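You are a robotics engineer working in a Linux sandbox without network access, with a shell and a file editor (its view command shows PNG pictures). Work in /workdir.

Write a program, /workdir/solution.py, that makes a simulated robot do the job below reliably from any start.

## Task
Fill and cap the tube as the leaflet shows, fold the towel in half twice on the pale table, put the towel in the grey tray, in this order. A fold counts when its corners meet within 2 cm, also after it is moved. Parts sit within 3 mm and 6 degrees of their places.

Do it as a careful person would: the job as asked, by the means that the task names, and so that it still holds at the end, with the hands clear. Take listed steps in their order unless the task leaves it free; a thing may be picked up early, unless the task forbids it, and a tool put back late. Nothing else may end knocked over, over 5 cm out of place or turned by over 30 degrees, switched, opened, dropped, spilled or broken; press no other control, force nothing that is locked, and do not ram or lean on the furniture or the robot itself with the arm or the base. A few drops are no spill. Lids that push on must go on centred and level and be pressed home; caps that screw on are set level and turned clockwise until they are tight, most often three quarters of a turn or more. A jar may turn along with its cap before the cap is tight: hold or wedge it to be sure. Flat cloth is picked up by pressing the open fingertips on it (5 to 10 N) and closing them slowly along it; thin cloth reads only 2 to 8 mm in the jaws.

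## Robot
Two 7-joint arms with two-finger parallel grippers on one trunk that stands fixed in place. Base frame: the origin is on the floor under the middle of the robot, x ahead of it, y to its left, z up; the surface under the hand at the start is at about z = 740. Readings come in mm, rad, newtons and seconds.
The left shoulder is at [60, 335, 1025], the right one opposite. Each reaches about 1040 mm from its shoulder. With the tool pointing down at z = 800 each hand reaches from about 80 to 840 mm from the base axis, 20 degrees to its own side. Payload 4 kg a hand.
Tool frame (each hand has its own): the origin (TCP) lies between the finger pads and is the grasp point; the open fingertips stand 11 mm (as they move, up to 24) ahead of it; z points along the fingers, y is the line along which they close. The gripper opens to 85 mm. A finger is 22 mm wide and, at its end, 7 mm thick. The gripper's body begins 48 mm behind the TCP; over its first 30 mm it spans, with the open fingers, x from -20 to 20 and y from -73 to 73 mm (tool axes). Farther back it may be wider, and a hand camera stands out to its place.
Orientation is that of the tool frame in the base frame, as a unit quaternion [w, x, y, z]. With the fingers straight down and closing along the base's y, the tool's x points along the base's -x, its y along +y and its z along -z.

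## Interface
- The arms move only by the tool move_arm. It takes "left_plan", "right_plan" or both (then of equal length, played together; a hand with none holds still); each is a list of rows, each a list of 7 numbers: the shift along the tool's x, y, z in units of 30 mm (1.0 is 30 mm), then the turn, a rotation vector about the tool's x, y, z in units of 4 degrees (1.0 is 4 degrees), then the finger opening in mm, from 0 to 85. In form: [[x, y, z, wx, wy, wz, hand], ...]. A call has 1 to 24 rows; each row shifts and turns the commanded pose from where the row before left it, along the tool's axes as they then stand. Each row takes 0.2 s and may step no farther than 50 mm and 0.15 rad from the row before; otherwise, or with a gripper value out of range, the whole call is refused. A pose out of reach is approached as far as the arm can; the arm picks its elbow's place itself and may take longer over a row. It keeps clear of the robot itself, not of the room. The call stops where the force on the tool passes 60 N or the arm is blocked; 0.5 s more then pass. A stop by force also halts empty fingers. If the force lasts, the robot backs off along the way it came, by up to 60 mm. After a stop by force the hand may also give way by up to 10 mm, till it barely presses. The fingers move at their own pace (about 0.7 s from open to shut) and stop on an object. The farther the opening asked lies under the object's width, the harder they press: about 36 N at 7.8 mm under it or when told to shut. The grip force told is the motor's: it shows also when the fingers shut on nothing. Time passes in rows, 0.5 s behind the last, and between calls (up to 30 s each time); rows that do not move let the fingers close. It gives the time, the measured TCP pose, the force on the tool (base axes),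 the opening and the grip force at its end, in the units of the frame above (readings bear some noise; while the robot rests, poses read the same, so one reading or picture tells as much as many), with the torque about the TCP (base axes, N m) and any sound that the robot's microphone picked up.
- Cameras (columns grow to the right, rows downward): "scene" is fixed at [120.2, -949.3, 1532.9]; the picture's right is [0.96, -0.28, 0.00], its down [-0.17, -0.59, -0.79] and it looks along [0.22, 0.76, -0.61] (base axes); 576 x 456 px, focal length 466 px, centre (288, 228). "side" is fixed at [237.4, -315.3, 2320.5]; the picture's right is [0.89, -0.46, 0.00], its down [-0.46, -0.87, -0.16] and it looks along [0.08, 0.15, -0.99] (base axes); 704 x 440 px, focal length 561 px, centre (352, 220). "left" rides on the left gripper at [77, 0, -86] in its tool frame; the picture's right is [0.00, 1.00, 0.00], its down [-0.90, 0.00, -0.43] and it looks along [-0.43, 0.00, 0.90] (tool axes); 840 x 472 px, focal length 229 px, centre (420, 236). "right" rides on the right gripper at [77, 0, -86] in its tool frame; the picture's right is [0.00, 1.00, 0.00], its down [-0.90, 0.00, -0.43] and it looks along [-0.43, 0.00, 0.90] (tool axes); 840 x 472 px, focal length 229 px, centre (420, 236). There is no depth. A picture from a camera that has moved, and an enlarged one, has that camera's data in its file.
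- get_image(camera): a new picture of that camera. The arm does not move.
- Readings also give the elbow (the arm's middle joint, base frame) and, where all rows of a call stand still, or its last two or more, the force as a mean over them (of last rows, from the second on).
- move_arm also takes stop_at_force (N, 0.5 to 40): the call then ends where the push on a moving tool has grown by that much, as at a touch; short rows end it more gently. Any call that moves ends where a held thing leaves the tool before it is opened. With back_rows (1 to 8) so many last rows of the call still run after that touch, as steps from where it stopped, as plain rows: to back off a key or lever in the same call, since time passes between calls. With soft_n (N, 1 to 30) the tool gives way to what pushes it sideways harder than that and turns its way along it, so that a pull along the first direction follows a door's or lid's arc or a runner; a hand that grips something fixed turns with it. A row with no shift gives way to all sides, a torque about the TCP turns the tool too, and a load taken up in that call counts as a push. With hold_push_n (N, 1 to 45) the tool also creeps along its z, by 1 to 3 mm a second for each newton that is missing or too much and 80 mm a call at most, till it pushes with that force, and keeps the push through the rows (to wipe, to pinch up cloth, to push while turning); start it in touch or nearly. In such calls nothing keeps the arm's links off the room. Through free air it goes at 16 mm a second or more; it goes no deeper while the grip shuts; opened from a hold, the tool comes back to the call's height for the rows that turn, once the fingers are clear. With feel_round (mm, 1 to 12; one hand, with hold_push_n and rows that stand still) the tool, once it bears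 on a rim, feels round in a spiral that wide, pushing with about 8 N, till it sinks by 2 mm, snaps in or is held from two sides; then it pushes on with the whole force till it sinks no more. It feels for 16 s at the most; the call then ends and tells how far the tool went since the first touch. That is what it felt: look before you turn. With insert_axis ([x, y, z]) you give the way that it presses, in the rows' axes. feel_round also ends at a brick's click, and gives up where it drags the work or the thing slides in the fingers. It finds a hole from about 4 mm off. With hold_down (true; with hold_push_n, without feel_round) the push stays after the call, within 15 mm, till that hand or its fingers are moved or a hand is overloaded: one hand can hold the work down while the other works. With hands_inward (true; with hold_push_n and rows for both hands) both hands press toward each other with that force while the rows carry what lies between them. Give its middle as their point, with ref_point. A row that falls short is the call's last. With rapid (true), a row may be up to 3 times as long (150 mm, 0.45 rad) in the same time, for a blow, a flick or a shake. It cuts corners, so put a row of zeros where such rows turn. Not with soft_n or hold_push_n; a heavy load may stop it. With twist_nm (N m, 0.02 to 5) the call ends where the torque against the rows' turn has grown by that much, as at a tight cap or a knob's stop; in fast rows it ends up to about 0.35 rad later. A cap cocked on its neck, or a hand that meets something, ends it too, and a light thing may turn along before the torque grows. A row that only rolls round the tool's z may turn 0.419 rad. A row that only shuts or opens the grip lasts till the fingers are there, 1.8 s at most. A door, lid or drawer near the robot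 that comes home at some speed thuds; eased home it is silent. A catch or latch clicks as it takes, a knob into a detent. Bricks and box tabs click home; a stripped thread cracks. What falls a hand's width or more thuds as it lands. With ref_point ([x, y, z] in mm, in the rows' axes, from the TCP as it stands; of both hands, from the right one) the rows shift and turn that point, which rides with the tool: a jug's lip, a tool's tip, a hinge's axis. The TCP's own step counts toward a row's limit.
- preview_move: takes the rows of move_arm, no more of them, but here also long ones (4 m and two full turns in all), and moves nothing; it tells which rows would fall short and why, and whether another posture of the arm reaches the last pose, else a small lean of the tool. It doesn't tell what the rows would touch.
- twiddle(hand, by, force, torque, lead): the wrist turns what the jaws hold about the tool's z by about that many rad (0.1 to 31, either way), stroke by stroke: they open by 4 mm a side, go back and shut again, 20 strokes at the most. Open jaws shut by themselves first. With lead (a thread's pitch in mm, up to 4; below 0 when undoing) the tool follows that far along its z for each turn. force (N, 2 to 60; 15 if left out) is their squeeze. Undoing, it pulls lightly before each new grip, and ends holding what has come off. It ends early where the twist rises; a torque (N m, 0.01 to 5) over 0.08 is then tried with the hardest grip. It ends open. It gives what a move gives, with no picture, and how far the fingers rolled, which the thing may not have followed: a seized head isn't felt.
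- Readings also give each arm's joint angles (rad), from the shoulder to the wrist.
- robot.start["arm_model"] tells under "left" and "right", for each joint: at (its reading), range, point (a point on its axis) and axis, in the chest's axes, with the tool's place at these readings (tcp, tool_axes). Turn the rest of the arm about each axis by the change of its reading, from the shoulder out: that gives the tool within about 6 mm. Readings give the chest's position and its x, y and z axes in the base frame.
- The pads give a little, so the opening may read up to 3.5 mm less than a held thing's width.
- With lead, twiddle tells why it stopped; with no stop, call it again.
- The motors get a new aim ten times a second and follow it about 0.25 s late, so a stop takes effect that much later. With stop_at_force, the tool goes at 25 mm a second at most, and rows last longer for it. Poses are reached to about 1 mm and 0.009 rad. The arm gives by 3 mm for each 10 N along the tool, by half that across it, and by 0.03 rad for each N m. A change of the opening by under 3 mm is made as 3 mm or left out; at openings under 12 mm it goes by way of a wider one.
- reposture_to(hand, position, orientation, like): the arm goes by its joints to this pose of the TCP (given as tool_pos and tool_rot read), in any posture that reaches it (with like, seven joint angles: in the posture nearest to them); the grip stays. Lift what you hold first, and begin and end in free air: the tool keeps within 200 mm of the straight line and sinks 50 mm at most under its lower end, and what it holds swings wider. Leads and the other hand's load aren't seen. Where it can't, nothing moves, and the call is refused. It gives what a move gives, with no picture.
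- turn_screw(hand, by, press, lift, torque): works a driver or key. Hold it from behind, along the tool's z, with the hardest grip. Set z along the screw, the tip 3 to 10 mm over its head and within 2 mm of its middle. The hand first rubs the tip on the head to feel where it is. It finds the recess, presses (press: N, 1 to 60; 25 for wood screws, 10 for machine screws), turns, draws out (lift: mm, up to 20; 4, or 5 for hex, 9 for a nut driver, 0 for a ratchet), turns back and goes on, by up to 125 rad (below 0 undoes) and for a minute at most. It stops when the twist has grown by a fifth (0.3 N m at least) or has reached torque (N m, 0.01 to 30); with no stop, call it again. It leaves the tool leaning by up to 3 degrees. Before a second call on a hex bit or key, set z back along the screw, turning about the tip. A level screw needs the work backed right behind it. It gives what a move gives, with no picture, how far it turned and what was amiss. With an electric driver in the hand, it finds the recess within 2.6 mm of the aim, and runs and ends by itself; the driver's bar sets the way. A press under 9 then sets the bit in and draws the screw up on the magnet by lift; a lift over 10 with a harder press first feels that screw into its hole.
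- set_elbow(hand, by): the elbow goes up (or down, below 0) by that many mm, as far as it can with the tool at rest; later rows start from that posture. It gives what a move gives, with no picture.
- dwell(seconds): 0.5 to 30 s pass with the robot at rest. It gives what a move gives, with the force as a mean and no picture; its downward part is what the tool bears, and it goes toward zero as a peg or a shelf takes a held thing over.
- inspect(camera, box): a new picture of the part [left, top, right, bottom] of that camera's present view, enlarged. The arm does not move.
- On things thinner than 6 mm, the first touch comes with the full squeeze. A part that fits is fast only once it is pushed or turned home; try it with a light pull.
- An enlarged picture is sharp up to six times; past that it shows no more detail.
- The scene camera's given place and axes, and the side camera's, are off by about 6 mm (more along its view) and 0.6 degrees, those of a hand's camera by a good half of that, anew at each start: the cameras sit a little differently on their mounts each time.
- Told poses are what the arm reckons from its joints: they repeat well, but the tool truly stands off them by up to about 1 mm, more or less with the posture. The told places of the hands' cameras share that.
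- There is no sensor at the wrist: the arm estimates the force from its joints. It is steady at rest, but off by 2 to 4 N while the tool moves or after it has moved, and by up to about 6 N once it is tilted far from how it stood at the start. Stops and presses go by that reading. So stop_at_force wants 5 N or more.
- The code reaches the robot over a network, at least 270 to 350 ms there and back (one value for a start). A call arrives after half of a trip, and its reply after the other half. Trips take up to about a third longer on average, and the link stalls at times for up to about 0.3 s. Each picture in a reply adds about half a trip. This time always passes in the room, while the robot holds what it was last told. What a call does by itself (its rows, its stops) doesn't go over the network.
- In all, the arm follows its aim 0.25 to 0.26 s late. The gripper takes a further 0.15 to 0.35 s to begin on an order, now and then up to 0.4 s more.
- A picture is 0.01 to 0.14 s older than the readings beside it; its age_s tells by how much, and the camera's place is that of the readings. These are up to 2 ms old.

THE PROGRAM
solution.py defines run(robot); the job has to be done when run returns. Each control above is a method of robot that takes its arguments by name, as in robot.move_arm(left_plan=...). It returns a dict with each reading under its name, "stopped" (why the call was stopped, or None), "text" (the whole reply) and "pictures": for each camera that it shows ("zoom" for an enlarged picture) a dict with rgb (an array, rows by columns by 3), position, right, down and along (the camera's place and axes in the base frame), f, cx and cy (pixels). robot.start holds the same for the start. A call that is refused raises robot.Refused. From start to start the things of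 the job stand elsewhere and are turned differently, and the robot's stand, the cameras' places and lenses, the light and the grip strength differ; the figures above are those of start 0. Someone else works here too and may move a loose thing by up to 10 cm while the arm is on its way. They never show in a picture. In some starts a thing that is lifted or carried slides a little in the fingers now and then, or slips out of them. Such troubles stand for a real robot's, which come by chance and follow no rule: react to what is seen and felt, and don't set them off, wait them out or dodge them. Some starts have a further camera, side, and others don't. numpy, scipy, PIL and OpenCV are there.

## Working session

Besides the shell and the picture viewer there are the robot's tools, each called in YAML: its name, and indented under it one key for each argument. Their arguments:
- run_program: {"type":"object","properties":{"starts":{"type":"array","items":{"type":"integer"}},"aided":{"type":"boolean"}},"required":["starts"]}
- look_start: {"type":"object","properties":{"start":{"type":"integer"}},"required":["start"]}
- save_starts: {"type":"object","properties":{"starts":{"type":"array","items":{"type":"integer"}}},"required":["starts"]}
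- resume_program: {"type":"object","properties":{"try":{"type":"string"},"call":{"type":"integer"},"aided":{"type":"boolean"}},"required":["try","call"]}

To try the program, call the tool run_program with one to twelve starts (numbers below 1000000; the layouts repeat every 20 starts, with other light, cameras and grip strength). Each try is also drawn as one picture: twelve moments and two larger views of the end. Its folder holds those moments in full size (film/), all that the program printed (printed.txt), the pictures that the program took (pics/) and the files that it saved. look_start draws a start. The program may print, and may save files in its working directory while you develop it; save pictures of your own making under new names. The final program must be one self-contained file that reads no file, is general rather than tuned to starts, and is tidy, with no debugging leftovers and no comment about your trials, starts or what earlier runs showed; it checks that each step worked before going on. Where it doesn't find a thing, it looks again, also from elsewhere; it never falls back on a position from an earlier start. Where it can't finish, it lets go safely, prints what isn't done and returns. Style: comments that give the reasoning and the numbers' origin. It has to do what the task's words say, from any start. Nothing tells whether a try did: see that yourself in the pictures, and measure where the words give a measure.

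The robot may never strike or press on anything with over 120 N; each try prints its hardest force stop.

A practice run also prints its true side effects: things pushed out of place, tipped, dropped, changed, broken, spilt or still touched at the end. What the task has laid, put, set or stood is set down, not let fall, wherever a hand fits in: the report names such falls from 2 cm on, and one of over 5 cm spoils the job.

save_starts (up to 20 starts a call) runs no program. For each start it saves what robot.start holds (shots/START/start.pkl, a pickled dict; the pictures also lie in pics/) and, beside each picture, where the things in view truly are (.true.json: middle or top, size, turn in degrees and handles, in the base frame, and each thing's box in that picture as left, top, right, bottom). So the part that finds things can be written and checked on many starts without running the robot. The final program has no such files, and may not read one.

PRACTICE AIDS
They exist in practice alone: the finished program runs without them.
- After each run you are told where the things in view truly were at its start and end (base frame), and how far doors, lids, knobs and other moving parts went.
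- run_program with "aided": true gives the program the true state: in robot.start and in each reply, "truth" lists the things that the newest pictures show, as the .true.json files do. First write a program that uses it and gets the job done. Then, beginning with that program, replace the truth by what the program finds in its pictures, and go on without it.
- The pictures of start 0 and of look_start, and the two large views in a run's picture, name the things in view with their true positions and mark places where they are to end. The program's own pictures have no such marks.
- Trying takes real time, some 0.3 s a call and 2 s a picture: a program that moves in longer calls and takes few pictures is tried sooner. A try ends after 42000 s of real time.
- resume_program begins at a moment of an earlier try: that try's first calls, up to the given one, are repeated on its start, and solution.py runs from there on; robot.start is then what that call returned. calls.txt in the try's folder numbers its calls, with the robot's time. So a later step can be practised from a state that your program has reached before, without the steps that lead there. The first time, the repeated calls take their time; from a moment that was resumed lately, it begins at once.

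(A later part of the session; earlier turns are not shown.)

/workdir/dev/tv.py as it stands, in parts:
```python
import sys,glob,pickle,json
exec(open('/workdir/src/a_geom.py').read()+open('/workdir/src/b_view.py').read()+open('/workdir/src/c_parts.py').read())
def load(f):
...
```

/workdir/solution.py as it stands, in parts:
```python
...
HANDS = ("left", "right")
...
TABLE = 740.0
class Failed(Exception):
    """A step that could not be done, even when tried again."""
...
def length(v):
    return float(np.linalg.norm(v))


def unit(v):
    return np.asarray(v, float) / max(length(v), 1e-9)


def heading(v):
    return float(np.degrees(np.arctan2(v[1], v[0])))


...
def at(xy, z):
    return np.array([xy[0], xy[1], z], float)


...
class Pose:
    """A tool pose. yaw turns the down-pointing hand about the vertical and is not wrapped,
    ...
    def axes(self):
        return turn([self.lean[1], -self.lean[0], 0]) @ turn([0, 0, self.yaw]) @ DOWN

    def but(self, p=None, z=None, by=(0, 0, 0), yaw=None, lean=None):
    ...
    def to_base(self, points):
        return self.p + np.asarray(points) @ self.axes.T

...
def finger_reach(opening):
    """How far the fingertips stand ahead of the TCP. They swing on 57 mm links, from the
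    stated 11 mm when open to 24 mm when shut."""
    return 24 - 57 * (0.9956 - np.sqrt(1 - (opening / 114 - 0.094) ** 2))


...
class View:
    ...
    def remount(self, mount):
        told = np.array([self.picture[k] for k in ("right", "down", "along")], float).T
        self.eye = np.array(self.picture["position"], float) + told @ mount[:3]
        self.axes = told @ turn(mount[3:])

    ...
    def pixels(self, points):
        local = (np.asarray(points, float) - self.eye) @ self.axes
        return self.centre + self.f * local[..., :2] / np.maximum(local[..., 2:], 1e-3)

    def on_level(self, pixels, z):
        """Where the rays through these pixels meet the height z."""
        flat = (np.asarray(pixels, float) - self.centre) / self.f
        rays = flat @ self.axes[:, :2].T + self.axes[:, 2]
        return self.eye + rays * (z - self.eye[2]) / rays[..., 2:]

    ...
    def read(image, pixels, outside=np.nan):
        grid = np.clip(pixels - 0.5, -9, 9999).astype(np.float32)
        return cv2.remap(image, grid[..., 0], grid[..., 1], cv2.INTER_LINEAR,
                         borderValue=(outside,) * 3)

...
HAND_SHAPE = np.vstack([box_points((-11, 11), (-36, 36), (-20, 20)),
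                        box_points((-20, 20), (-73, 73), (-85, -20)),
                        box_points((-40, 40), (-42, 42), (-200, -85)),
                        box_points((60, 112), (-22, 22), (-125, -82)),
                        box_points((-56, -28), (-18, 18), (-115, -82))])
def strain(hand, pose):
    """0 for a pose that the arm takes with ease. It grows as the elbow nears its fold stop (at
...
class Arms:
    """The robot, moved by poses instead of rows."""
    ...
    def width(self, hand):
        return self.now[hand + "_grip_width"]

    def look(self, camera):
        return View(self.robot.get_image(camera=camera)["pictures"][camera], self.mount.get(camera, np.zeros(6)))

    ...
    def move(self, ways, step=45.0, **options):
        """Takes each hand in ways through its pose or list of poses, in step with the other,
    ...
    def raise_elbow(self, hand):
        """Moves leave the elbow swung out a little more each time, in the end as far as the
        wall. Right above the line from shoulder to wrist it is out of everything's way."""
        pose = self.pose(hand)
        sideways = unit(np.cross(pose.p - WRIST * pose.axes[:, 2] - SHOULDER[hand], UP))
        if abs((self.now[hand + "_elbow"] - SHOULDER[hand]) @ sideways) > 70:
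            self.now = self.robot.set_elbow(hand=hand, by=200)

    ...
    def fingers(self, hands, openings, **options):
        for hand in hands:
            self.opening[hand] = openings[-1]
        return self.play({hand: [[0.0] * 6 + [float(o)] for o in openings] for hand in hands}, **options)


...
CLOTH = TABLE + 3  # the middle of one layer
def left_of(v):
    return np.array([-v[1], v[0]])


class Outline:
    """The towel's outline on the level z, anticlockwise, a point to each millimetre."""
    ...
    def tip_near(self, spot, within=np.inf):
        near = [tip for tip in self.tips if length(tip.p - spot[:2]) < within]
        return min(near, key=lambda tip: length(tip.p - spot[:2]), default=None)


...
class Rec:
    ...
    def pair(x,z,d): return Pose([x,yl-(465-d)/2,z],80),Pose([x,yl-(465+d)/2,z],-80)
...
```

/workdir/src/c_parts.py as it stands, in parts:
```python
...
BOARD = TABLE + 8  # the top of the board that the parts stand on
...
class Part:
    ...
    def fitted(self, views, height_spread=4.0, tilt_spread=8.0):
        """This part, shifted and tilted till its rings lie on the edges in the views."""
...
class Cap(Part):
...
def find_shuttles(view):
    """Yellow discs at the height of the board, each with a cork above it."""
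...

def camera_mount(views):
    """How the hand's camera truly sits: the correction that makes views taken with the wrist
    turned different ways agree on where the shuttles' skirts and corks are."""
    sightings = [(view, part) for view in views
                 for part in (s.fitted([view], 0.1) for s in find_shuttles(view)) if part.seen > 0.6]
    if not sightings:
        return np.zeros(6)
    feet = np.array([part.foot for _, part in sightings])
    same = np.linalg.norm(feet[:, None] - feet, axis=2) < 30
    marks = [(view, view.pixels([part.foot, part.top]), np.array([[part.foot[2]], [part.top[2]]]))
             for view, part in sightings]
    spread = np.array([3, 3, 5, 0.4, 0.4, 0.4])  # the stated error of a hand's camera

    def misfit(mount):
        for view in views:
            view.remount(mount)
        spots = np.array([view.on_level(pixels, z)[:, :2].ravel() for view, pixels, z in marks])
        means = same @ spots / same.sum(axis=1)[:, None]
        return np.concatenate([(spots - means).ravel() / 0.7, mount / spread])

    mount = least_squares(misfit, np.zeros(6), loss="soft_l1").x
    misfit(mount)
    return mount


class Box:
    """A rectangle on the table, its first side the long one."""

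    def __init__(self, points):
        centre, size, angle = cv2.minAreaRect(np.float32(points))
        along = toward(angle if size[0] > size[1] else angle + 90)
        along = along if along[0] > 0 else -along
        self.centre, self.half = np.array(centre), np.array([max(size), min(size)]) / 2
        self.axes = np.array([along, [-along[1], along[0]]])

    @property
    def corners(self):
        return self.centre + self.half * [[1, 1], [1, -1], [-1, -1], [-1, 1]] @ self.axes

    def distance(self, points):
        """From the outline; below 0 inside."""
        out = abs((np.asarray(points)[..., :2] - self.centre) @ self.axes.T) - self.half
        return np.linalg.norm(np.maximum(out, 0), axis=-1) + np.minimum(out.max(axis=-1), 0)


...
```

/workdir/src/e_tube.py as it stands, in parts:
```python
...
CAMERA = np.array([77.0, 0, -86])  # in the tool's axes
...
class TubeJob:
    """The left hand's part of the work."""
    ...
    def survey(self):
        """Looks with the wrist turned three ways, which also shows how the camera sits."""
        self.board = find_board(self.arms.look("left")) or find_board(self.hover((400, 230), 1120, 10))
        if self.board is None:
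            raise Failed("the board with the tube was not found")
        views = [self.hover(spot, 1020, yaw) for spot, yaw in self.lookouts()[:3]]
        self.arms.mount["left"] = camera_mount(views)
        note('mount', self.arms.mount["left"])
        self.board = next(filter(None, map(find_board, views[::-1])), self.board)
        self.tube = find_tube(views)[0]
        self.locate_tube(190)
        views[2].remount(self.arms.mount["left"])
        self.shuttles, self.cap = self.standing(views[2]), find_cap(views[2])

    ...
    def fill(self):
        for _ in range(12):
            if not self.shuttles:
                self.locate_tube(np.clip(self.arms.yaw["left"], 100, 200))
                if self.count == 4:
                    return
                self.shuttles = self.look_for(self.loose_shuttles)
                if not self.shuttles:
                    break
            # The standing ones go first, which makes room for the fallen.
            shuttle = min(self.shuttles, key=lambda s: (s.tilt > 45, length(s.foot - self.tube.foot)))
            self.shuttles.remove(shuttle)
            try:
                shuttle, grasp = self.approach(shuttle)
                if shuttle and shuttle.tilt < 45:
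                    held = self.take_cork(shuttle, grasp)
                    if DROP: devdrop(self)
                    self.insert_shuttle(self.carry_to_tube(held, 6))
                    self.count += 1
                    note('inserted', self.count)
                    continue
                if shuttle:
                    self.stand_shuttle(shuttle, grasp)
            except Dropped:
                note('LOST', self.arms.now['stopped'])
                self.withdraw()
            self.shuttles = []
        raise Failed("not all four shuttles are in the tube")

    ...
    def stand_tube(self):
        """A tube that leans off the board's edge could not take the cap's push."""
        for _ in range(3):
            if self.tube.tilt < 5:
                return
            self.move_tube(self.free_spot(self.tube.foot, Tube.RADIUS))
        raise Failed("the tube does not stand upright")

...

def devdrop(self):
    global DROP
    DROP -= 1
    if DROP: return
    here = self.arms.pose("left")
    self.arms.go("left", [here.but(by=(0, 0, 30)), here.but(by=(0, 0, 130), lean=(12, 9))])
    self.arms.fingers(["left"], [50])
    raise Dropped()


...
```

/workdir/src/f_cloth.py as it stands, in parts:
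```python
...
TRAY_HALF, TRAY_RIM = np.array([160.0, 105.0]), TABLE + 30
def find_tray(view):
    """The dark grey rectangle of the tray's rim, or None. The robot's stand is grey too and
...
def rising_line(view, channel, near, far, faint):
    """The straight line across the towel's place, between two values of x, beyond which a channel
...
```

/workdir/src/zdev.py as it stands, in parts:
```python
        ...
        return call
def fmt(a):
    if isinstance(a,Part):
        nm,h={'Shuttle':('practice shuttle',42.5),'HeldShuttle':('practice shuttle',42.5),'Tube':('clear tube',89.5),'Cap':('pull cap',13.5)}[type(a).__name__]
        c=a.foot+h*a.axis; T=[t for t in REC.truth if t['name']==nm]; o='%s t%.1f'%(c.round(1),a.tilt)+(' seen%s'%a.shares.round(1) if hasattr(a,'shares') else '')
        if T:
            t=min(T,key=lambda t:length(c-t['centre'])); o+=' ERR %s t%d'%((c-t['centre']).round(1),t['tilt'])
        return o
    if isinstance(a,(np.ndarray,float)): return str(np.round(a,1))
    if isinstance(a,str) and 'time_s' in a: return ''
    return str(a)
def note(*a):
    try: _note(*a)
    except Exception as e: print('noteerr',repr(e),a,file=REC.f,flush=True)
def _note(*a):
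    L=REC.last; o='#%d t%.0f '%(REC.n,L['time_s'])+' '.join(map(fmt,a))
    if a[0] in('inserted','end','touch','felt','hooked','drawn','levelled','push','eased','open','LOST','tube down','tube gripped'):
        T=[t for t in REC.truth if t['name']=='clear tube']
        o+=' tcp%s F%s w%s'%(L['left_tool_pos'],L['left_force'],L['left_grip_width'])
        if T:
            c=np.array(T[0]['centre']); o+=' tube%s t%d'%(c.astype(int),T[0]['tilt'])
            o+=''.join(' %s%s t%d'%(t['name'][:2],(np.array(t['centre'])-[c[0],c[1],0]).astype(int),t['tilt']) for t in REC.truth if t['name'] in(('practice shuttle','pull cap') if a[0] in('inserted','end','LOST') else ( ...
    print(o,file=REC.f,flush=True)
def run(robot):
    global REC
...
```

```bash
cd /workdir && python3 - <<'E'
s=open('src/c_parts.py').read()
old=s[s.index('def camera_mount(views):'):s.index('class Box:')]
new='''def camera_mount(sightings):
    """How a hand's camera truly sits: the correction that makes views taken with the wrist
    turned different ways agree. Each sighting is a view and a thing's marks as it shows them."""
    if not sightings:
        return np.zeros(6)
    firsts = np.array([points[0] for _, points in sightings])
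    same = np.linalg.norm(firsts[:, None] - firsts, axis=2) < 30
    marks = [(view, view.pixels(points), points[:, 2:]) for view, points in sightings]
    spread = np.array([3, 3, 5, 0.4, 0.4, 0.4])  # the stated error of a hand's camera

    def misfit(mount):
        for view, _ in sightings:
            view.remount(mount)
        spots = np.array([view.on_level(pixels, z)[:, :2].ravel() for view, pixels, z in marks])
        means = same @ spots / same.sum(axis=1)[:, None]
        return np.concatenate([(spots - means).ravel() / 0.7, mount / spread])

    mount = least_squares(misfit, np.zeros(6), loss="soft_l1").x
    misfit(mount)
    return mount


'''
s=s.replace(old,new); open('src/c_parts.py','w').write(s)
s=open('src/e_tube.py').read()
s=s.replace('''        self.arms.mount["left"] = camera_mount(views)
''','''        shuttles = [(view, shuttle.fitted([view], 0.1)) for view in views for shuttle in find_shuttles(view)]
        self.arms.mount["left"] = camera_mount([(view, np.array([s.foot, s.top])) for view, s in shuttles if s.seen > 0.6])
''')
i=s.index('\n\ndef devdrop')
s=s[:i].rstrip('\n')+'\n'
s=s.replace("                    if DROP: devdrop(self)\n","")
open('src/e_tube.py','w').write(s)
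E
cat > src/g_towel.py <<'E'

# ---------------------------------------------------------------- folding the towel

LONG, SHORT = 460.0, 280.0  # the towel's sides
LAYER = 4.0  # how much higher each layer of cloth lies
LEFT, AHEAD = np.array([0.0, 1.0]), np.array([1.0, 0.0])
INSET = 15.0  # from the side edge to the middle of a finger that pinches a corner
BITE = 35.0  # how much cloth a pinch draws up between the pads
SPRING = 23.0  # how far from the fingers the edge lies once that loop has fallen flat again
PARKED = {"left": Pose([380, 330, 1090], 40), "right": Pose([400, -450, 1080], -60)}


class Amiss(Exception):
    """The towel does not lie or hang as the next step needs it."""


def tips_at(xy, height, yaw, lean=(0, 0)):
    """The pose that has the shut fingertips, where the cloth leaves them, so high over the table."""
    pose = Pose(at(xy, TABLE + height), yaw, lean)
    return pose.but(by=-finger_reach(4) * pose.axes[:, 2])


def nearest_yaw(yaw, near):
    return yaw + 180 * round((near - yaw) / 180)


class TowelJob:
    def __init__(self, arms, board, tube):
        self.arms, self.board, self.tube = arms, board, tube
        self.tray = self.leaflet = None
        self.far = self.left = None  # the x and y of the far left corner of the place for folding

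    # -- looking

    def hover(self, hand, spot, z, yaw):
        """Takes a hand's camera over a spot, with the TCP at height z, and looks."""
        pose, here = Pose(at(spot, z), yaw), self.arms.pose(hand)
        pose = pose.but(by=-(pose.axes @ CAMERA)[:2])
        self.go({hand: [here.but(z=max(here.p[2], min(z, 960))), pose]})
        self.arms.raise_elbow(hand)
        return self.arms.look(hand)

    def locate_tray(self, yaw):
        for spot in ([self.tray.centre] if self.tray else []) + [(430, -470), (430, -370), (430, -570)]:
            view = self.hover("right", spot, 1040, yaw)
            tray = find_tray(view)
            if tray and length(tray.centre - spot) > 60:
                view = self.hover("right", tray.centre, 1040, yaw)
                tray = find_tray(view)
            if tray:
                self.tray = tray
                return view
        raise Failed("the tray was not found")

    def survey(self):
        """Finds the tray, and by it how the right camera sits, then the room for folding."""
        self.park("left")
        sightings = [(self.locate_tray(yaw), np.c_[self.tray.corners, [TRAY_RIM] * 4]) for yaw in (-20, -200, -110)]
        self.arms.mount["right"] = camera_mount(sightings)
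        self.tray = find_tray(sightings[-1][0]) or self.tray
        note('mount', self.arms.mount["right"], self.tray.centre, self.tray.half, heading(self.tray.axes[0]))
        for spot in ((470, -90), (540, -60), (400, -130)):
            view = self.hover("right", spot, 1080, -90)
            self.leaflet = rising_line(view, view.blue, 530, 800, 0.04)
            if self.leaflet:
                break
        else:
            raise Failed("the leaflet behind the towel was not found")
        # The hand is 146 mm wide, and its fingers stay 23 mm inside the towel's edge.
        self.left = min(self.board.corners[:, 1].min() - 15, self.tube.foot[1] - 125, 100)
        foot, normal = self.leaflet
        self.far = min(555, *((foot @ normal - y * normal[1]) / normal[0] - 50 for y in (self.left, self.left - 280)))
        note('lane', self.far, self.left, foot, normal)

    def clearance(self, pose):
        """Between the hand, its fingers open, and the leaflet, tube, tray and board."""
        points = pose.to_base(HAND_SHAPE)
        z = points[:, 2]
        foot, normal = self.leaflet
        return min(0.85 * ((foot - points[:, :2]) @ normal + 0.6 * (z - TABLE)).min(),  # it leans back by 31 degrees
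                   np.maximum(np.linalg.norm(points[:, :2] - self.tube.foot[:2], axis=1) - Cap.RADIUS, z - 960).min() - 10,
                   np.maximum(self.tray.distance(points), z - TRAY_RIM).min(),
                   np.maximum(self.board.distance(points), z - BOARD - 4).min() + 10)

    # -- moving

    def go(self, ways, step=45.0):
        if not self.arms.move(ways, step):
            note('@SHORT', self.arms.now["stopped"])
            raise Amiss(self.arms.now["stopped"] or "a pose was out of reach")

    def park(self, hand):
        here = self.arms.pose(hand)
        self.go({hand: [here.but(z=max(here.p[2], 1040)), PARKED[hand]]})
        self.arms.raise_elbow(hand)

    def pinch(self, grips, opening, layers=1):
        """Presses the open fingertips on the cloth and closes them slowly along it."""
        touch = TABLE + finger_reach(opening) + LAYER * layers
        self.arms.opening.update({hand: opening for hand in grips})
        self.go({hand: [grip.but(z=touch + 30), grip.but(z=touch + 8), grip.but(z=touch)] for hand, grip in grips.items()}, 30)
        steps = [*np.arange(opening, 11, -12), 0]
        for _ in range(3):  # the call may end before the fingers are shut
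            self.arms.fingers(list(grips), steps, hold_push_n=6)
            widest = max(grips, key=self.arms.width)
            if self.arms.width(widest) < 13 or self.arms.now[widest + "_gripper_force"] > 15:
                break
            steps = [step for step in steps if step < self.arms.width(widest) - 3]
        note('@pinched', *grips)
        self.arms.move({hand: self.arms.pose(hand).but(by=(0, 0, 35)) for hand in grips}, 20)
        note('@lifted', *grips)
        return all(self.arms.width(hand) > 1.2 for hand in grips)

    def let_go(self, hands, opening=40):
        self.arms.fingers(hands, [opening])
        note('@opened', *hands)
        self.go({hand: self.arms.pose(hand).but(by=(0, 0, 80)) for hand in hands}, 25)

    # -- spreading

    def best_grip(self, hand, grips):
        """Of (pose, cost) pairs, the cheapest that the hand can take, or None."""
        low, high = (5, 290) if hand == "left" else (-290, -5)
        able = [(pose, cost + strain(hand, pose) + max(0, 25 - self.clearance(pose)) / 5) for pose, cost in grips
                if low <= pose.yaw <= high and self.clearance(pose) > 6 and strain(hand, pose) < 3]
        return min(able, key=lambda pair: pair[1], default=[None])[0]

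    def tip_grip(self, hand, tip, near_yaw):
        """The fingers come down on either side of a tip and gather it between them."""
        return self.best_grip(hand, [
            (Pose(at(tip.p + depth * tip.inward, TABLE + 20), yaw), abs(askew) / 10 + depth / 10 + abs(yaw - near_yaw) / 90)
            for depth in (25, 35, 45) for askew in (0, -15, 15, -30, 30)
            for yaw in heading(tip.inward) + askew + 180 * np.arange(-2, 3)])

    def take_tip(self, hand, tip, near_yaw):
        for _ in range(4):
            grip = self.tip_grip(hand, tip, near_yaw)
            if grip is None:
                break
            self.arms.opening[hand] = 70
            here = self.arms.pose(hand)
            self.go({hand: [grip.but(z=np.clip(here.p[2], 860, 1040)), grip.but(z=860)]})
            expected, tip = tip, Outline(self.arms.look(hand), CLOTH + 4).tip_near(tip.p, 40)
            if tip is None:
                break
            note('@tip', tip)
            grip = self.tip_grip(hand, tip, grip.yaw)
            if grip and length(tip.p - expected.p) < 20 and self.pinch({hand: grip}, 70):
                return
        raise Amiss("a tip of the towel could not be taken")

    @staticmethod
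    def corner_grip(tip, edge, near_yaw):
        """One finger stands 10 mm outside the given edge of a corner, the other on the cloth."""
        along = tip.edges[edge]
        inward = left_of(along) * (-1 if edge else 1)
        return Pose(at(tip.p + (BITE - 22.5) * inward + INSET * along, TABLE + 24), nearest_yaw(heading(along), near_yaw))

    def take_corners(self, corners, layers=1):
        """corners gives each hand a tip, the edge to pinch it by and about the wrist's yaw."""
        for _ in range(3):
            grips = {hand: self.corner_grip(*corner) for hand, corner in corners.items()}
            self.arms.opening.update({hand: 45 for hand in grips})
            self.go({hand: [grip.but(z=np.clip(self.arms.pose(hand).p[2], 850, 1040)), grip.but(z=850)] for hand, grip in grips.items()})
            for hand, (tip, edge, yaw) in corners.items():
                seen = Outline(self.arms.look(hand), CLOTH + 2 * layers).tip_near(tip.p, 30)
                note('@corner', hand, seen)
                if seen is None or abs(seen.angle - 90) > 40:
                    raise Amiss("a corner is not where it was")
                corners[hand] = seen, edge, yaw
            grips = {hand: self.corner_grip(*corner) for hand, corner in corners.items()}
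            note('room', *map(self.clearance, grips.values()), *(strain(*g) for g in grips.items()))
            if min(map(self.clearance, grips.values())) < 3:
                raise Amiss("there is no room for the hand at a corner")
            if self.pinch(grips, 45, layers):
                return
            self.let_go(list(grips), 45)
        raise Amiss("a corner of the towel could not be taken")

    def spread(self):
        """From any heap to both hands on the corners of a short edge."""
        outline = Outline(self.hover("right", (self.far - 110, self.left - 170), 1060, -90), CLOTH + 7)
        middle = outline.points.mean(axis=0)
        tips = [tip for tip in outline.tips if self.tip_grip("right", tip, -70)]
        if not tips:
            raise Amiss("no tip of the towel is free")
        self.take_tip("right", max(tips, key=lambda tip: length(tip.p - middle)), -70)
        # Hung from a corner, the lowest point is the opposite one. It is laid out as a tail.
        x, y = self.far - 185, self.left - 60
        self.go({"right": [self.arms.pose("right").but(z=950), Pose([x, y, 1290], -70, (20, 18))]})
        note('@hang')
        self.go({"right": [Pose([x, y - 10, 1240], -70, (12, 15)), Pose([x, y - 130, 1100], -70, (0, 10)), Pose([x, y - 340, 1020], -70)]}, 40)
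        tail = max(Outline(self.hover("left", (x + 20, y - 30), 1030, 90)).tips, key=lambda tip: tip.p[1], default=None)
        note('@tail', tail)
        if tail is None:
            raise Amiss("the towel's tail was not found")
        # The diagonal leaves a corner 59 degrees from the short edge and 31 from the long one.
        drag = self.arms.pose("right").p[:2] - tail.p
        edge = int(np.argmin([unit(drag) @ e for e in tail.edges]))
        if tail.clean:
            self.take_corners({"left": (tail, edge, 90)})
        else:
            self.take_tip("left", tail, 90)

        def diagonal(x, z, span, yaw):
            return Pose([x, self.left - (465 - span) / 2, z], yaw), Pose([x, self.left - (465 + span) / 2, z], -80)

        # With the diagonal held level, the other two corners hang down and are laid out ahead.
        x = self.far - 55
        way = [(self.arms.pose("left").but(z=950), self.arms.pose("right").but(by=(0, 30, 10))),
               diagonal(x, 1060, 430, 90), diagonal(x + 10, 1060, 465, 90)]
        self.go(dict(zip(HANDS, map(list, zip(*way)))), 40)
        note('@diagonal')
        way = [diagonal(x + 10, 1010, 465, 90), diagonal(x - 90, 910, 465, 110), diagonal(x - 200, 815, 460, 130)]
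        self.go(dict(zip(HANDS, map(list, zip(*way)))), 30)
        note('@laid')
        self.let_go(["right"], 50)
        held = self.arms.pose("left").p[:2]
        tips = Outline(self.hover("right", held + (210, -190), 1000, -200)).tips
        note('@flaps', *tips)
        tips = [tip for tip in tips if 150 < length(tip.p - held) < 290 and abs(tip.angle - 90) < 30
                and unit(held - tip.p) @ tip.edges[0] > 0.8]
        if not tips:
            raise Amiss("the next corner does not show")
        self.take_corners({"right": (max(tips, key=lambda tip: min(tip.runs)), 0, -210)})

    # -- folding

    def edge_poses(self, middle, out, span, height, leans=(0, 0)):
        """Both hands on an edge whose outside faces the way `out`, leaning that way by leans."""
        return [tips_at(middle + side * span / 2 * left_of(out), height, yaw, lean * out)
                for side, yaw, lean in zip((1, -1), heading(out) + np.array([90, -270]), leans)]

    def both(self, way, step=45.0):
        self.go(dict(zip(HANDS, map(list, zip(*way)))), step)

    def span(self):
        return length(np.subtract(*(self.arms.pose(hand).to_base([0, 0, finger_reach(4)]) for hand in HANDS)))

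    def pull_taut(self, middle):
        self.both([self.edge_poses(middle, LEFT, 200, 250, (-15, 10))])
        self.arms.move(dict(zip(HANDS, self.edge_poses(middle, LEFT, 275, 250, (-15, 10)))), 5, stop_at_force=7)
        note('@taut', self.span(), self.arms.now["left_force"], self.arms.now["right_force"])
        return self.span() - 4

    def lay_and_return(self, landing, out, drop, span, layers, short=0):
        """Lifts the held edge till the towel hangs free, lays half of it from the landing inward
        and brings the held edge back onto the landed one."""
        half = drop / 2
        hang, turning = ((-25, 45), (-30, 0)) if drop > SHORT else ((0, 0), (0, 0))

        def poses(back, height, leans=(0, 0)):
            return self.edge_poses(landing - back * out, out, span, height, leans)

        free = drop - BITE  # the length that hangs from the fingertips
        self.both([poses(0.45 * drop, 0.6 * drop, np.add(hang, turning) / 2), poses(20, free + 25, hang)], 35)
        self.arms.fingers(HANDS, [0] * 4)
        note('@hanging')
        if DEV: self.arms.look('scene')
        self.both([poses(0, free + 5, hang), poses(half + 35, free - half + 5, turning)], 25)
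        note('@turning')
        reach = half - SPRING - short

        def arc(angle):
            a = np.radians(angle)
            return half - reach * np.sin(a) ** 1.3, LAYER * layers + (free - half) * np.cos(a) ** 1.3

        self.both([poses(*arc(a), np.multiply(turning, 1 - a / 60)) for a in (15, 30, 45)], 25)
        note('@halfway')
        ends = []
        for hand, side in zip(HANDS, (1, -1)):
            corner = landing + side * (span / 2 + INSET) * left_of(out)
            tip = Outline(self.arms.look(hand), CLOTH + 2 * layers).tip_near(corner, 90)
            note('@landed', hand, tip)
            ends.append(tip.p if tip else corner)
        if not short:
            landing, out = np.mean(ends, axis=0), left_of(unit(ends[1] - ends[0]))
        self.both([poses(*arc(a), np.multiply(turning, max(0, 1 - a / 60))) for a in (60, 72, 82)] + [poses(*arc(89.99))], 15)
        note('@down', *ends)
        self.let_go(HANDS)
        note('@folded')
        if DEV:
            for hand in HANDS: self.arms.look(hand)

    def take_edge(self, out, size, layers):
        """Takes both corners of the edge that faces the way `out`."""
        outline = Outline(self.arms.look("right"), CLOTH + 2 * layers)
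        note('@edge', *outline.tips)
        pairs = [(a, b) for a in outline.tips for b in outline.tips
                 if unit(a.p - b.p) @ left_of(out) > 0.85 and abs(length(a.p - b.p) - size) < 30
                 and unit(b.p - a.p) @ a.edges[1] > 0.95 and unit(a.p - b.p) @ b.edges[0] > 0.95]
        if not pairs:
            raise Amiss("no straight edge with two corners shows")
        a, b = pairs[0]
        self.take_corners({"left": (a, 1, heading(out) + 90), "right": (b, 0, heading(out) - 270)}, layers)

    def stand_over(self, middle, out, span):
        self.both([self.edge_poses(middle, out, span, 200)])

    def fold_twice(self):
        landing = np.array([self.far - SHORT / 2, self.left])
        self.spread()
        self.lay_and_return(landing, LEFT, LONG, self.pull_taut(landing - 140 * LEFT), 1, 100)
        self.stand_over(landing - 60 * LEFT, LEFT, 200)
        self.take_edge(LEFT, SHORT, 1)
        self.lay_and_return(landing, LEFT, LONG, self.span(), 1)
        landing = np.array([self.far, self.left - LONG / 4])
        self.stand_over(landing - 90 * AHEAD, AHEAD, 220)
        self.take_edge(AHEAD, LONG / 2, 2)
        self.lay_and_return(landing - 20 * AHEAD, AHEAD, SHORT, self.span(), 2)
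E
python3 - <<'E'
s=open('/workdir/src/zdev.py').read()
s=s.replace("def fmt(a):\n","def fmt(a):\n    if isinstance(a,Tip): return '<%d,%d a%d r%d/%d%s>'%(*a.p.round(),a.angle,*a.runs,' C' if a.clean else '')\n")
s=s.replace("    print(o,file=REC.f,flush=True)\ndef run","""    if str(a[0])[0]=='@':
        T=[t for t in REC.truth if t['name']=='towel']
        if T: o+=' | '+' '.join('%d,%d,%d'%(c[0],c[1],c[2]-743) for c in T[0]['own_corners'])
        if a[0] in('@pinched','@lifted','@down','@opened','@hanging','@SHORT'):
            o+=' | '+' '.join('%s %d,%d,%d w%.1f'%(h[0],*(np.round(L[h+'_tool_pos'])-[0,0,767]),L[h+'_grip_width']) for h in HANDS if h in [x for x in a if isinstance(x,str)] or a[0] in('@down','@hanging','@SHORT'))
    print(o,file=REC.f,flush=True)
DEV=True
def run""")
open('/workdir/src/zdev.py','w').write(s)
E
cat > dev/x15.py <<'E'
def job(robot):
    arms=Arms(robot)
    arms.go("right", Pose([400, -400, 1080], -10))
    tj=TubeJob(arms); tj.survey(); tj.stand_tube()
    w=TowelJob(arms,tj.board,tj.tube); w.survey(); w.fold_twice()
E
cat src/[a-g]_*.py src/zdev.py dev/x15.py > solution.py && python3 -m py_compile solution.py && echo ok
```

```text
ok
```

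```bash
cd /workdir && python3 - <<'E'
s=open('src/g_towel.py').read()
s=s.replace("self.both([poses(0.45 * drop, 0.6 * drop, np.add(hang, turning) / 2), poses(20, free + 25, hang)], 35)","self.both([poses(20, free + 25, hang)], 30)")
open('src/g_towel.py','w').write(s)
E
cat src/[a-g]_*.py src/zdev.py dev/x15.py > solution.py
```

```text
(no output)
```

run_program:
  starts: [0,2,4,7,8,14,17]
  aided: true

```text
start 0: the program ran to its end; ended at 143 s after 65 calls; force stops 0; side effects: none; picture: runs/015_start0/film.png
truly, at the start (base frame, mm): clear tube middle [503.0, 201.0, 837.0], turned -99.0 degrees; practice shuttle middle [294.0, 255.0, 790.0], turned 95.0 degrees; practice shuttle middle [372.0, 285.0, 790.0], turned -165.0 degrees; practice shuttle middle [462.0, 306.0, 790.0], turned -138.0 degrees; practice shuttle middle [403.0, 163.0, 790.0], turned 95.0 degrees; pull cap middle [299.0, 153.0, 761.0], turned 95.0 degrees; towel middle [338.0, -124.0, 761.0], its own corners [[247.0, -118.0, 743.0], [323.0, -68.0, 743.0], [306.0, -39.0, 774.0], [440.0, -260.0, 754.0]], 25% lying open; pale table top [615.0, -125.0, 740.0], turned -90.0 degrees; grey tray top [419.0, -487.0, 744.0], turned 91.0 degrees; shuttle board middle [398.0, 213.0, 746.0], turned -85.0 degrees; tube leaflet middle [743.0, -179.0, 873.0], turned -89.0 degrees
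truly, at the end (base frame, mm): clear tube middle [503.0, 201.0, 837.0], turned -99.0 degrees; practice shuttle middle [294.0, 255.0, 790.0], turned 95.0 degrees; practice shuttle middle [372.0, 285.0, 790.0], turned -165.0 degrees; practice shuttle middle [462.0, 306.0, 790.0], turned -138.0 degrees; practice shuttle middle [403.0, 163.0, 790.0], turned 95.0 degrees; pull cap middle [299.0, 153.0, 761.0], turned 95.0 degrees; towel middle [418.0, -99.0, 759.0], its own corners [[541.0, -24.0, 743.0], [284.0, -63.0, 743.0], [375.0, -141.0, 742.0], [408.0, 17.0, 747.0]], 28% lying open; pale table top [615.0, -125.0, 740.0], turned -90.0 degrees; grey tray top [419.0, -487.0, 744.0], turned 91.0 degrees; shuttle board middle [398.0, 213.0, 746.0], turned -85.0 degrees; tube leaflet middle [743.0, -179.0, 873.0], turned -89.0 degrees
EXC Amiss('no straight edge with two corners shows')

start 2: the program ran to its end; ended at 149 s after 65 calls; force stops 0; side effects: none; picture: runs/015_start2/film.png
truly, at the start (base frame, mm): clear tube middle [493.0, 159.0, 837.0], turned -95.0 degrees; practice shuttle middle [299.0, 277.0, 790.0], turned 85.0 degrees; practice shuttle middle [392.0, 299.0, 790.0], turned 143.0 degrees; practice shuttle middle [498.0, 261.0, 790.0], turned 85.0 degrees; practice shuttle middle [390.0, 167.0, 790.0], turned 85.0 degrees; pull cap middle [293.0, 115.0, 759.0], turned -92.0 degrees; towel middle [391.0, -144.0, 762.0], its own corners [[302.0, -143.0, 743.0], [372.0, -91.0, 744.0], [358.0, -55.0, 769.0], [507.0, -269.0, 758.0]], 26% lying open; pale table top [615.0, -125.0, 740.0], turned -90.0 degrees; grey tray top [400.0, -482.0, 744.0], turned 91.0 degrees; shuttle board middle [394.0, 217.0, 746.0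], turned -95.0 degrees; grey tray middle [400.0, -482.0, 755.0], turned -89.0 degrees
truly, at the end (base frame, mm): clear tube middle [493.0, 159.0, 837.0], turned -95.0 degrees; practice shuttle middle [299.0, 277.0, 790.0], turned 85.0 degrees; practice shuttle middle [392.0, 299.0, 790.0], turned 143.0 degrees; practice shuttle middle [498.0, 261.0, 790.0], turned 85.0 degrees; practice shuttle middle [390.0, 167.0, 790.0], turned 85.0 degrees; pull cap middle [293.0, 115.0, 759.0], turned -92.0 degrees; towel middle [419.0, -133.0, 759.0], its own corners [[542.0, -76.0, 748.0], [292.0, -68.0, 743.0], [369.0, -58.0, 751.0], [444.0, -7.0, 743.0]], 28% lying open; pale table top [615.0, -125.0, 740.0], turned -90.0 degrees; grey tray top [400.0, -482.0, 744.0], turned 91.0 degrees; tube leaflet middle [751.0, -83.0, 873.0], turned -108.0 degrees; shuttle board middle [394.0, 217.0, 746.0], turned -95.0 degrees
EXC Amiss('no straight edge with two corners shows')

start 4: the program ran to its end; ended at 138 s after 65 calls; force stops 0; side effects: none; picture: runs/015_start4/film.png
truly, at the start (base frame, mm): clear tube middle [510.0, 173.0, 837.0], turned -162.0 degrees; practice shuttle middle [295.0, 333.0, 787.0], turned 179.0 degrees; practice shuttle middle [404.0, 297.0, 790.0], turned 107.0 degrees; practice shuttle middle [497.0, 322.0, 790.0], turned -8.0 degrees; practice shuttle middle [425.0, 112.0, 787.0], turned -83.0 degrees; pull cap middle [321.0, 158.0, 761.0], turned -168.0 degrees; towel middle [412.0, -179.0, 761.0], its own corners [[317.0, -177.0, 743.0], [386.0, -122.0, 743.0], [408.0, -80.0, 747.0], [518.0, -307.0, 750.0]], 29% lying open; pale table top [615.0, -125.0, 740.0], turned -90.0 degrees; grey tray top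 [403.0, -485.0, 744.0], turned 100.0 degrees; shuttle board middle [416.0, 229.0, 746.0], turned -86.0 degrees
truly, at the end (base frame, mm): clear tube middle [510.0, 173.0, 837.0], turned -162.0 degrees; practice shuttle middle [295.0, 333.0, 787.0], turned 179.0 degrees; practice shuttle middle [404.0, 297.0, 790.0], turned 107.0 degrees; practice shuttle middle [497.0, 322.0, 790.0], turned -8.0 degrees; practice shuttle middle [425.0, 112.0, 787.0], turned -83.0 degrees; pull cap middle [321.0, 158.0, 761.0], turned -168.0 degrees; towel middle [410.0, -126.0, 755.0], its own corners [[547.0, -54.0, 748.0], [291.0, -80.0, 749.0], [345.0, -19.0, 756.0], [458.0, -22.0, 743.0]], 36% lying open; pale table top [615.0, -125.0, 740.0], turned -90.0 degrees; grey tray top [403.0, -485.0, 744.0], turned 100.0 degrees; tube leaflet middle [799.0, 8.0, 873.0], turned -77.0 degrees; shuttle board middle [416.0, 229.0, 746.0], turned -86.0 degrees
EXC Amiss('no straight edge with two corners shows')

start 7: the program ran to its end; ended at 56 s after 29 calls; force stops 0; side effects: none; picture: runs/015_start7/film.png
truly, at the start (base frame, mm): clear tube middle [546.0, 216.0, 837.0], turned -94.0 degrees; practice shuttle middle [338.0, 304.0, 790.0], turned 64.0 degrees; practice shuttle middle [450.0, 326.0, 790.0], turned 86.0 degrees; practice shuttle middle [567.0, 379.0, 787.0], turned -90.0 degrees; practice shuttle middle [443.0, 224.0, 790.0], turned 86.0 degrees; pull cap middle [340.0, 172.0, 760.0], turned 28.0 degrees; towel middle [477.0, -116.0, 760.0], its own corners [[382.0, -133.0, 743.0], [436.0, -62.0, 743.0], [434.0, -35.0, 759.0], [619.0, -211.0, 752.0]], 27% lying open; pale table top [665.0, -75.0, 740.0], turned -90.0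 degrees; grey tray top [473.0, -445.0, 744.0], turned 91.0 degrees; shuttle board middle [446.0, 274.0, 746.0], turned -94.0 degrees
truly, at the end (base frame, mm): clear tube middle [546.0, 216.0, 837.0], turned -94.0 degrees; practice shuttle middle [338.0, 304.0, 790.0], turned 64.0 degrees; practice shuttle middle [450.0, 326.0, 790.0], turned 86.0 degrees; practice shuttle middle [567.0, 379.0, 787.0], turned -90.0 degrees; practice shuttle middle [443.0, 224.0, 790.0], turned 86.0 degrees; pull cap middle [340.0, 172.0, 760.0], turned 28.0 degrees; towel middle [477.0, -116.0, 760.0], its own corners [[382.0, -133.0, 743.0], [436.0, -62.0, 743.0], [434.0, -35.0, 759.0], [619.0, -211.0, 752.0]], 27% lying open; pale table top [665.0, -75.0, 740.0], turned -90.0 degrees; grey tray top [473.0, -445.0, 744.0], turned 91.0 degrees; shuttle board middle [446.0, 274.0, 746.0], turned -94.0 degrees; grey tray middle [473.0, -445.0, 755.0], turned -89.0 degrees; red t-shirt middle [717.0, -644.0, 772.0], its own corners (two of the hem, then the upper outer ends) [[796.0, -639.0, 741.0], [724.0, -648.0, 741.0], [668.0, -546.0, 741.0], [772.0, -721.0, 741.0]], the middle of its top edge [633.0, -622.0, 745.0], 21% lying open
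EXC Failed('the tray was not found')

start 8: the program ran to its end; ended at 52 s after 27 calls; force stops 0; side effects: none; picture: runs/015_start8/film.png
truly, at the start (base frame, mm): clear tube middle [563.0, 223.0, 837.0], turned -89.0 degrees; practice shuttle middle [357.0, 321.0, 790.0], turned 91.0 degrees; practice shuttle middle [457.0, 323.0, 790.0], turned 91.0 degrees; practice shuttle middle [556.0, 364.0, 790.0], turned 9.0 degrees; practice shuttle middle [464.0, 182.0, 790.0], turned 164.0 degrees; pull cap middle [355.0, 219.0, 761.0], turned 91.0 degrees; towel middle [429.0, -22.0, 761.0], its own corners [[334.0, -24.0, 743.0], [400.0, 33.0, 744.0], [399.0, 66.0, 747.0], [550.0, -137.0, 758.0]], 27% lying open; pale table top [665.0, -75.0, 740.0], turned -90.0 degrees; grey tray top [424.0, -439.0, 744.0], turned 94.0 degrees; shuttle board middle [458.0, 271.0, 746.0], turned -89.0 degrees; tube leaflet middle [774.0, -102.0, 873.0], turned -103.0 degrees
truly, at the end (base frame, mm): clear tube middle [563.0, 223.0, 837.0], turned -89.0 degrees; practice shuttle middle [357.0, 321.0, 790.0], turned 91.0 degrees; practice shuttle middle [457.0, 323.0, 790.0], turned 91.0 degrees; practice shuttle middle [556.0, 364.0, 790.0], turned 9.0 degrees; practice shuttle middle [464.0, 182.0, 790.0], turned 164.0 degrees; pull cap middle [355.0, 219.0, 761.0], turned 91.0 degrees; towel middle [429.0, -22.0, 761.0], its own corners [[334.0, -24.0, 743.0], [400.0, 33.0, 744.0], [399.0, 66.0, 747.0], [550.0, -137.0, 758.0]], 27% lying open; pale table top [665.0, -75.0, 740.0], turned -90.0 degrees; grey tray top [424.0, -439.0, 744.0], turned 94.0 degrees; grey tray middle [424.0, -439.0, 755.0], turned -86.0 degrees; shuttle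 board middle [458.0, 271.0, 746.0], turned -89.0 degrees; red t-shirt middle [717.0, -644.0, 772.0], its own corners (two of the hem, then the upper outer ends) [[796.0, -640.0, 741.0], [724.0, -648.0, 741.0], [668.0, -546.0, 741.0], [772.0, -721.0, 741.0]], the middle of its top edge [633.0, -622.0, 745.0], 21% lying open
EXC Failed('the tray was not found')

start 14: the program ran to its end; ended at 127 s after 61 calls; force stops 0; side effects: court towel is still touched; picture: runs/015_start14/film.png
truly, at the start (base frame, mm): clear tube middle [449.0, 117.0, 835.0], turned 77.0 degrees; practice shuttle middle [269.0, 289.0, 790.0], turned 89.0 degrees; practice shuttle middle [356.0, 329.0, 790.0], turned 60.0 degrees; practice shuttle middle [465.0, 318.0, 790.0], turned -156.0 degrees; practice shuttle middle [359.0, 235.0, 790.0], turned -160.0 degrees; pull cap middle [264.0, 187.0, 761.0], turned 89.0 degrees; towel middle [480.0, -132.0, 762.0], its own corners [[391.0, -133.0, 743.0], [465.0, -79.0, 743.0], [443.0, -48.0, 774.0], [597.0, -256.0, 751.0]], 25% lying open; pale table top [615.0, -125.0, 740.0], turned -90.0 degrees; grey tray top [387.0, -486.0, 744.0], turned 90.0 degrees; shuttle board middle [368.0, 235.0, 746.0], turned -91.0 degrees; tube leaflet middle [684.0, -75.0, 873.0], turned -79.0 degrees
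truly, at the end (base frame, mm): clear tube middle [450.0, 182.0, 837.0], turned 77.0 degrees; practice shuttle middle [269.0, 289.0, 790.0], turned 89.0 degrees; practice shuttle middle [356.0, 329.0, 790.0], turned 60.0 degrees; practice shuttle middle [465.0, 318.0, 790.0], turned -156.0 degrees; practice shuttle middle [359.0, 235.0, 790.0], turned -160.0 degrees; pull cap middle [264.0, 187.0, 761.0], turned 89.0 degrees; towel middle [279.0, -161.0, 755.0], its own corners [[379.0, -50.0, 743.0], [228.0, 77.0, 788.0], [423.0, -303.0, 743.0], [165.0, -385.0, 768.0]], 55% lying open; pale table top [615.0, -125.0, 740.0], turned -90.0 degrees; grey tray top [387.0, -486.0, 744.0], turned 90.0 degrees; shuttle board middle [368.0, 235.0, 746.0], turned -91.0 degrees; tube leaflet middle [684.0, -75.0, 873.0], turned -79.0 degrees
EXC Amiss('the next corner does not show')

start 17: the program ran to its end; ended at 53 s after 28 calls; force stops 0; side effects: none; picture: runs/015_start17/film.png
truly, at the start (base frame, mm): clear tube middle [552.0, 242.0, 837.0], turned -93.0 degrees; practice shuttle middle [365.0, 363.0, 790.0], turned 137.0 degrees; practice shuttle middle [453.0, 349.0, 790.0], turned 87.0 degrees; practice shuttle middle [552.0, 385.0, 790.0], turned -152.0 degrees; practice shuttle middle [448.0, 247.0, 790.0], turned 87.0 degrees; pull cap middle [339.0, 235.0, 761.0], turned -32.0 degrees; towel middle [487.0, -25.0, 762.0], its own corners [[391.0, -44.0, 743.0], [440.0, 29.0, 743.0], [443.0, 53.0, 753.0], [626.0, -115.0, 750.0]], 27% lying open; pale table top [665.0, -25.0, 740.0], turned -90.0 degrees; grey tray top [451.0, -383.0, 744.0], turned 96.0 degrees; shuttle board middle [451.0, 297.0, 746.0], turned -93.0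 degrees; grey tray middle [451.0, -383.0, 755.0], turned -84.0 degrees
truly, at the end (base frame, mm): clear tube middle [552.0, 242.0, 837.0], turned -93.0 degrees; practice shuttle middle [365.0, 363.0, 790.0], turned 137.0 degrees; practice shuttle middle [453.0, 349.0, 790.0], turned 87.0 degrees; practice shuttle middle [552.0, 385.0, 790.0], turned -152.0 degrees; practice shuttle middle [448.0, 247.0, 790.0], turned 87.0 degrees; pull cap middle [339.0, 235.0, 761.0], turned -32.0 degrees; towel middle [487.0, -25.0, 762.0], its own corners [[391.0, -44.0, 743.0], [440.0, 29.0, 743.0], [443.0, 53.0, 753.0], [626.0, -115.0, 750.0]], 27% lying open; pale table top [665.0, -25.0, 740.0], turned -90.0 degrees; grey tray top [451.0, -383.0, 744.0], turned 96.0 degrees; shuttle board middle [451.0, 297.0, 746.0], turned -93.0 degrees; grey tray middle [451.0, -383.0, 755.0], turned -84.0 degrees; red t-shirt middle [717.0, -594.0, 772.0], its own corners (two of the hem, then the upper outer ends) [[796.0, -590.0, 741.0], [724.0, -598.0, 741.0], [668.0, -496.0, 741.0], [772.0, -671.0, 741.0]], the middle of its top edge [633.0, -572.0, 745.0], 21% lying open
EXC Failed('the tray was not found')
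```

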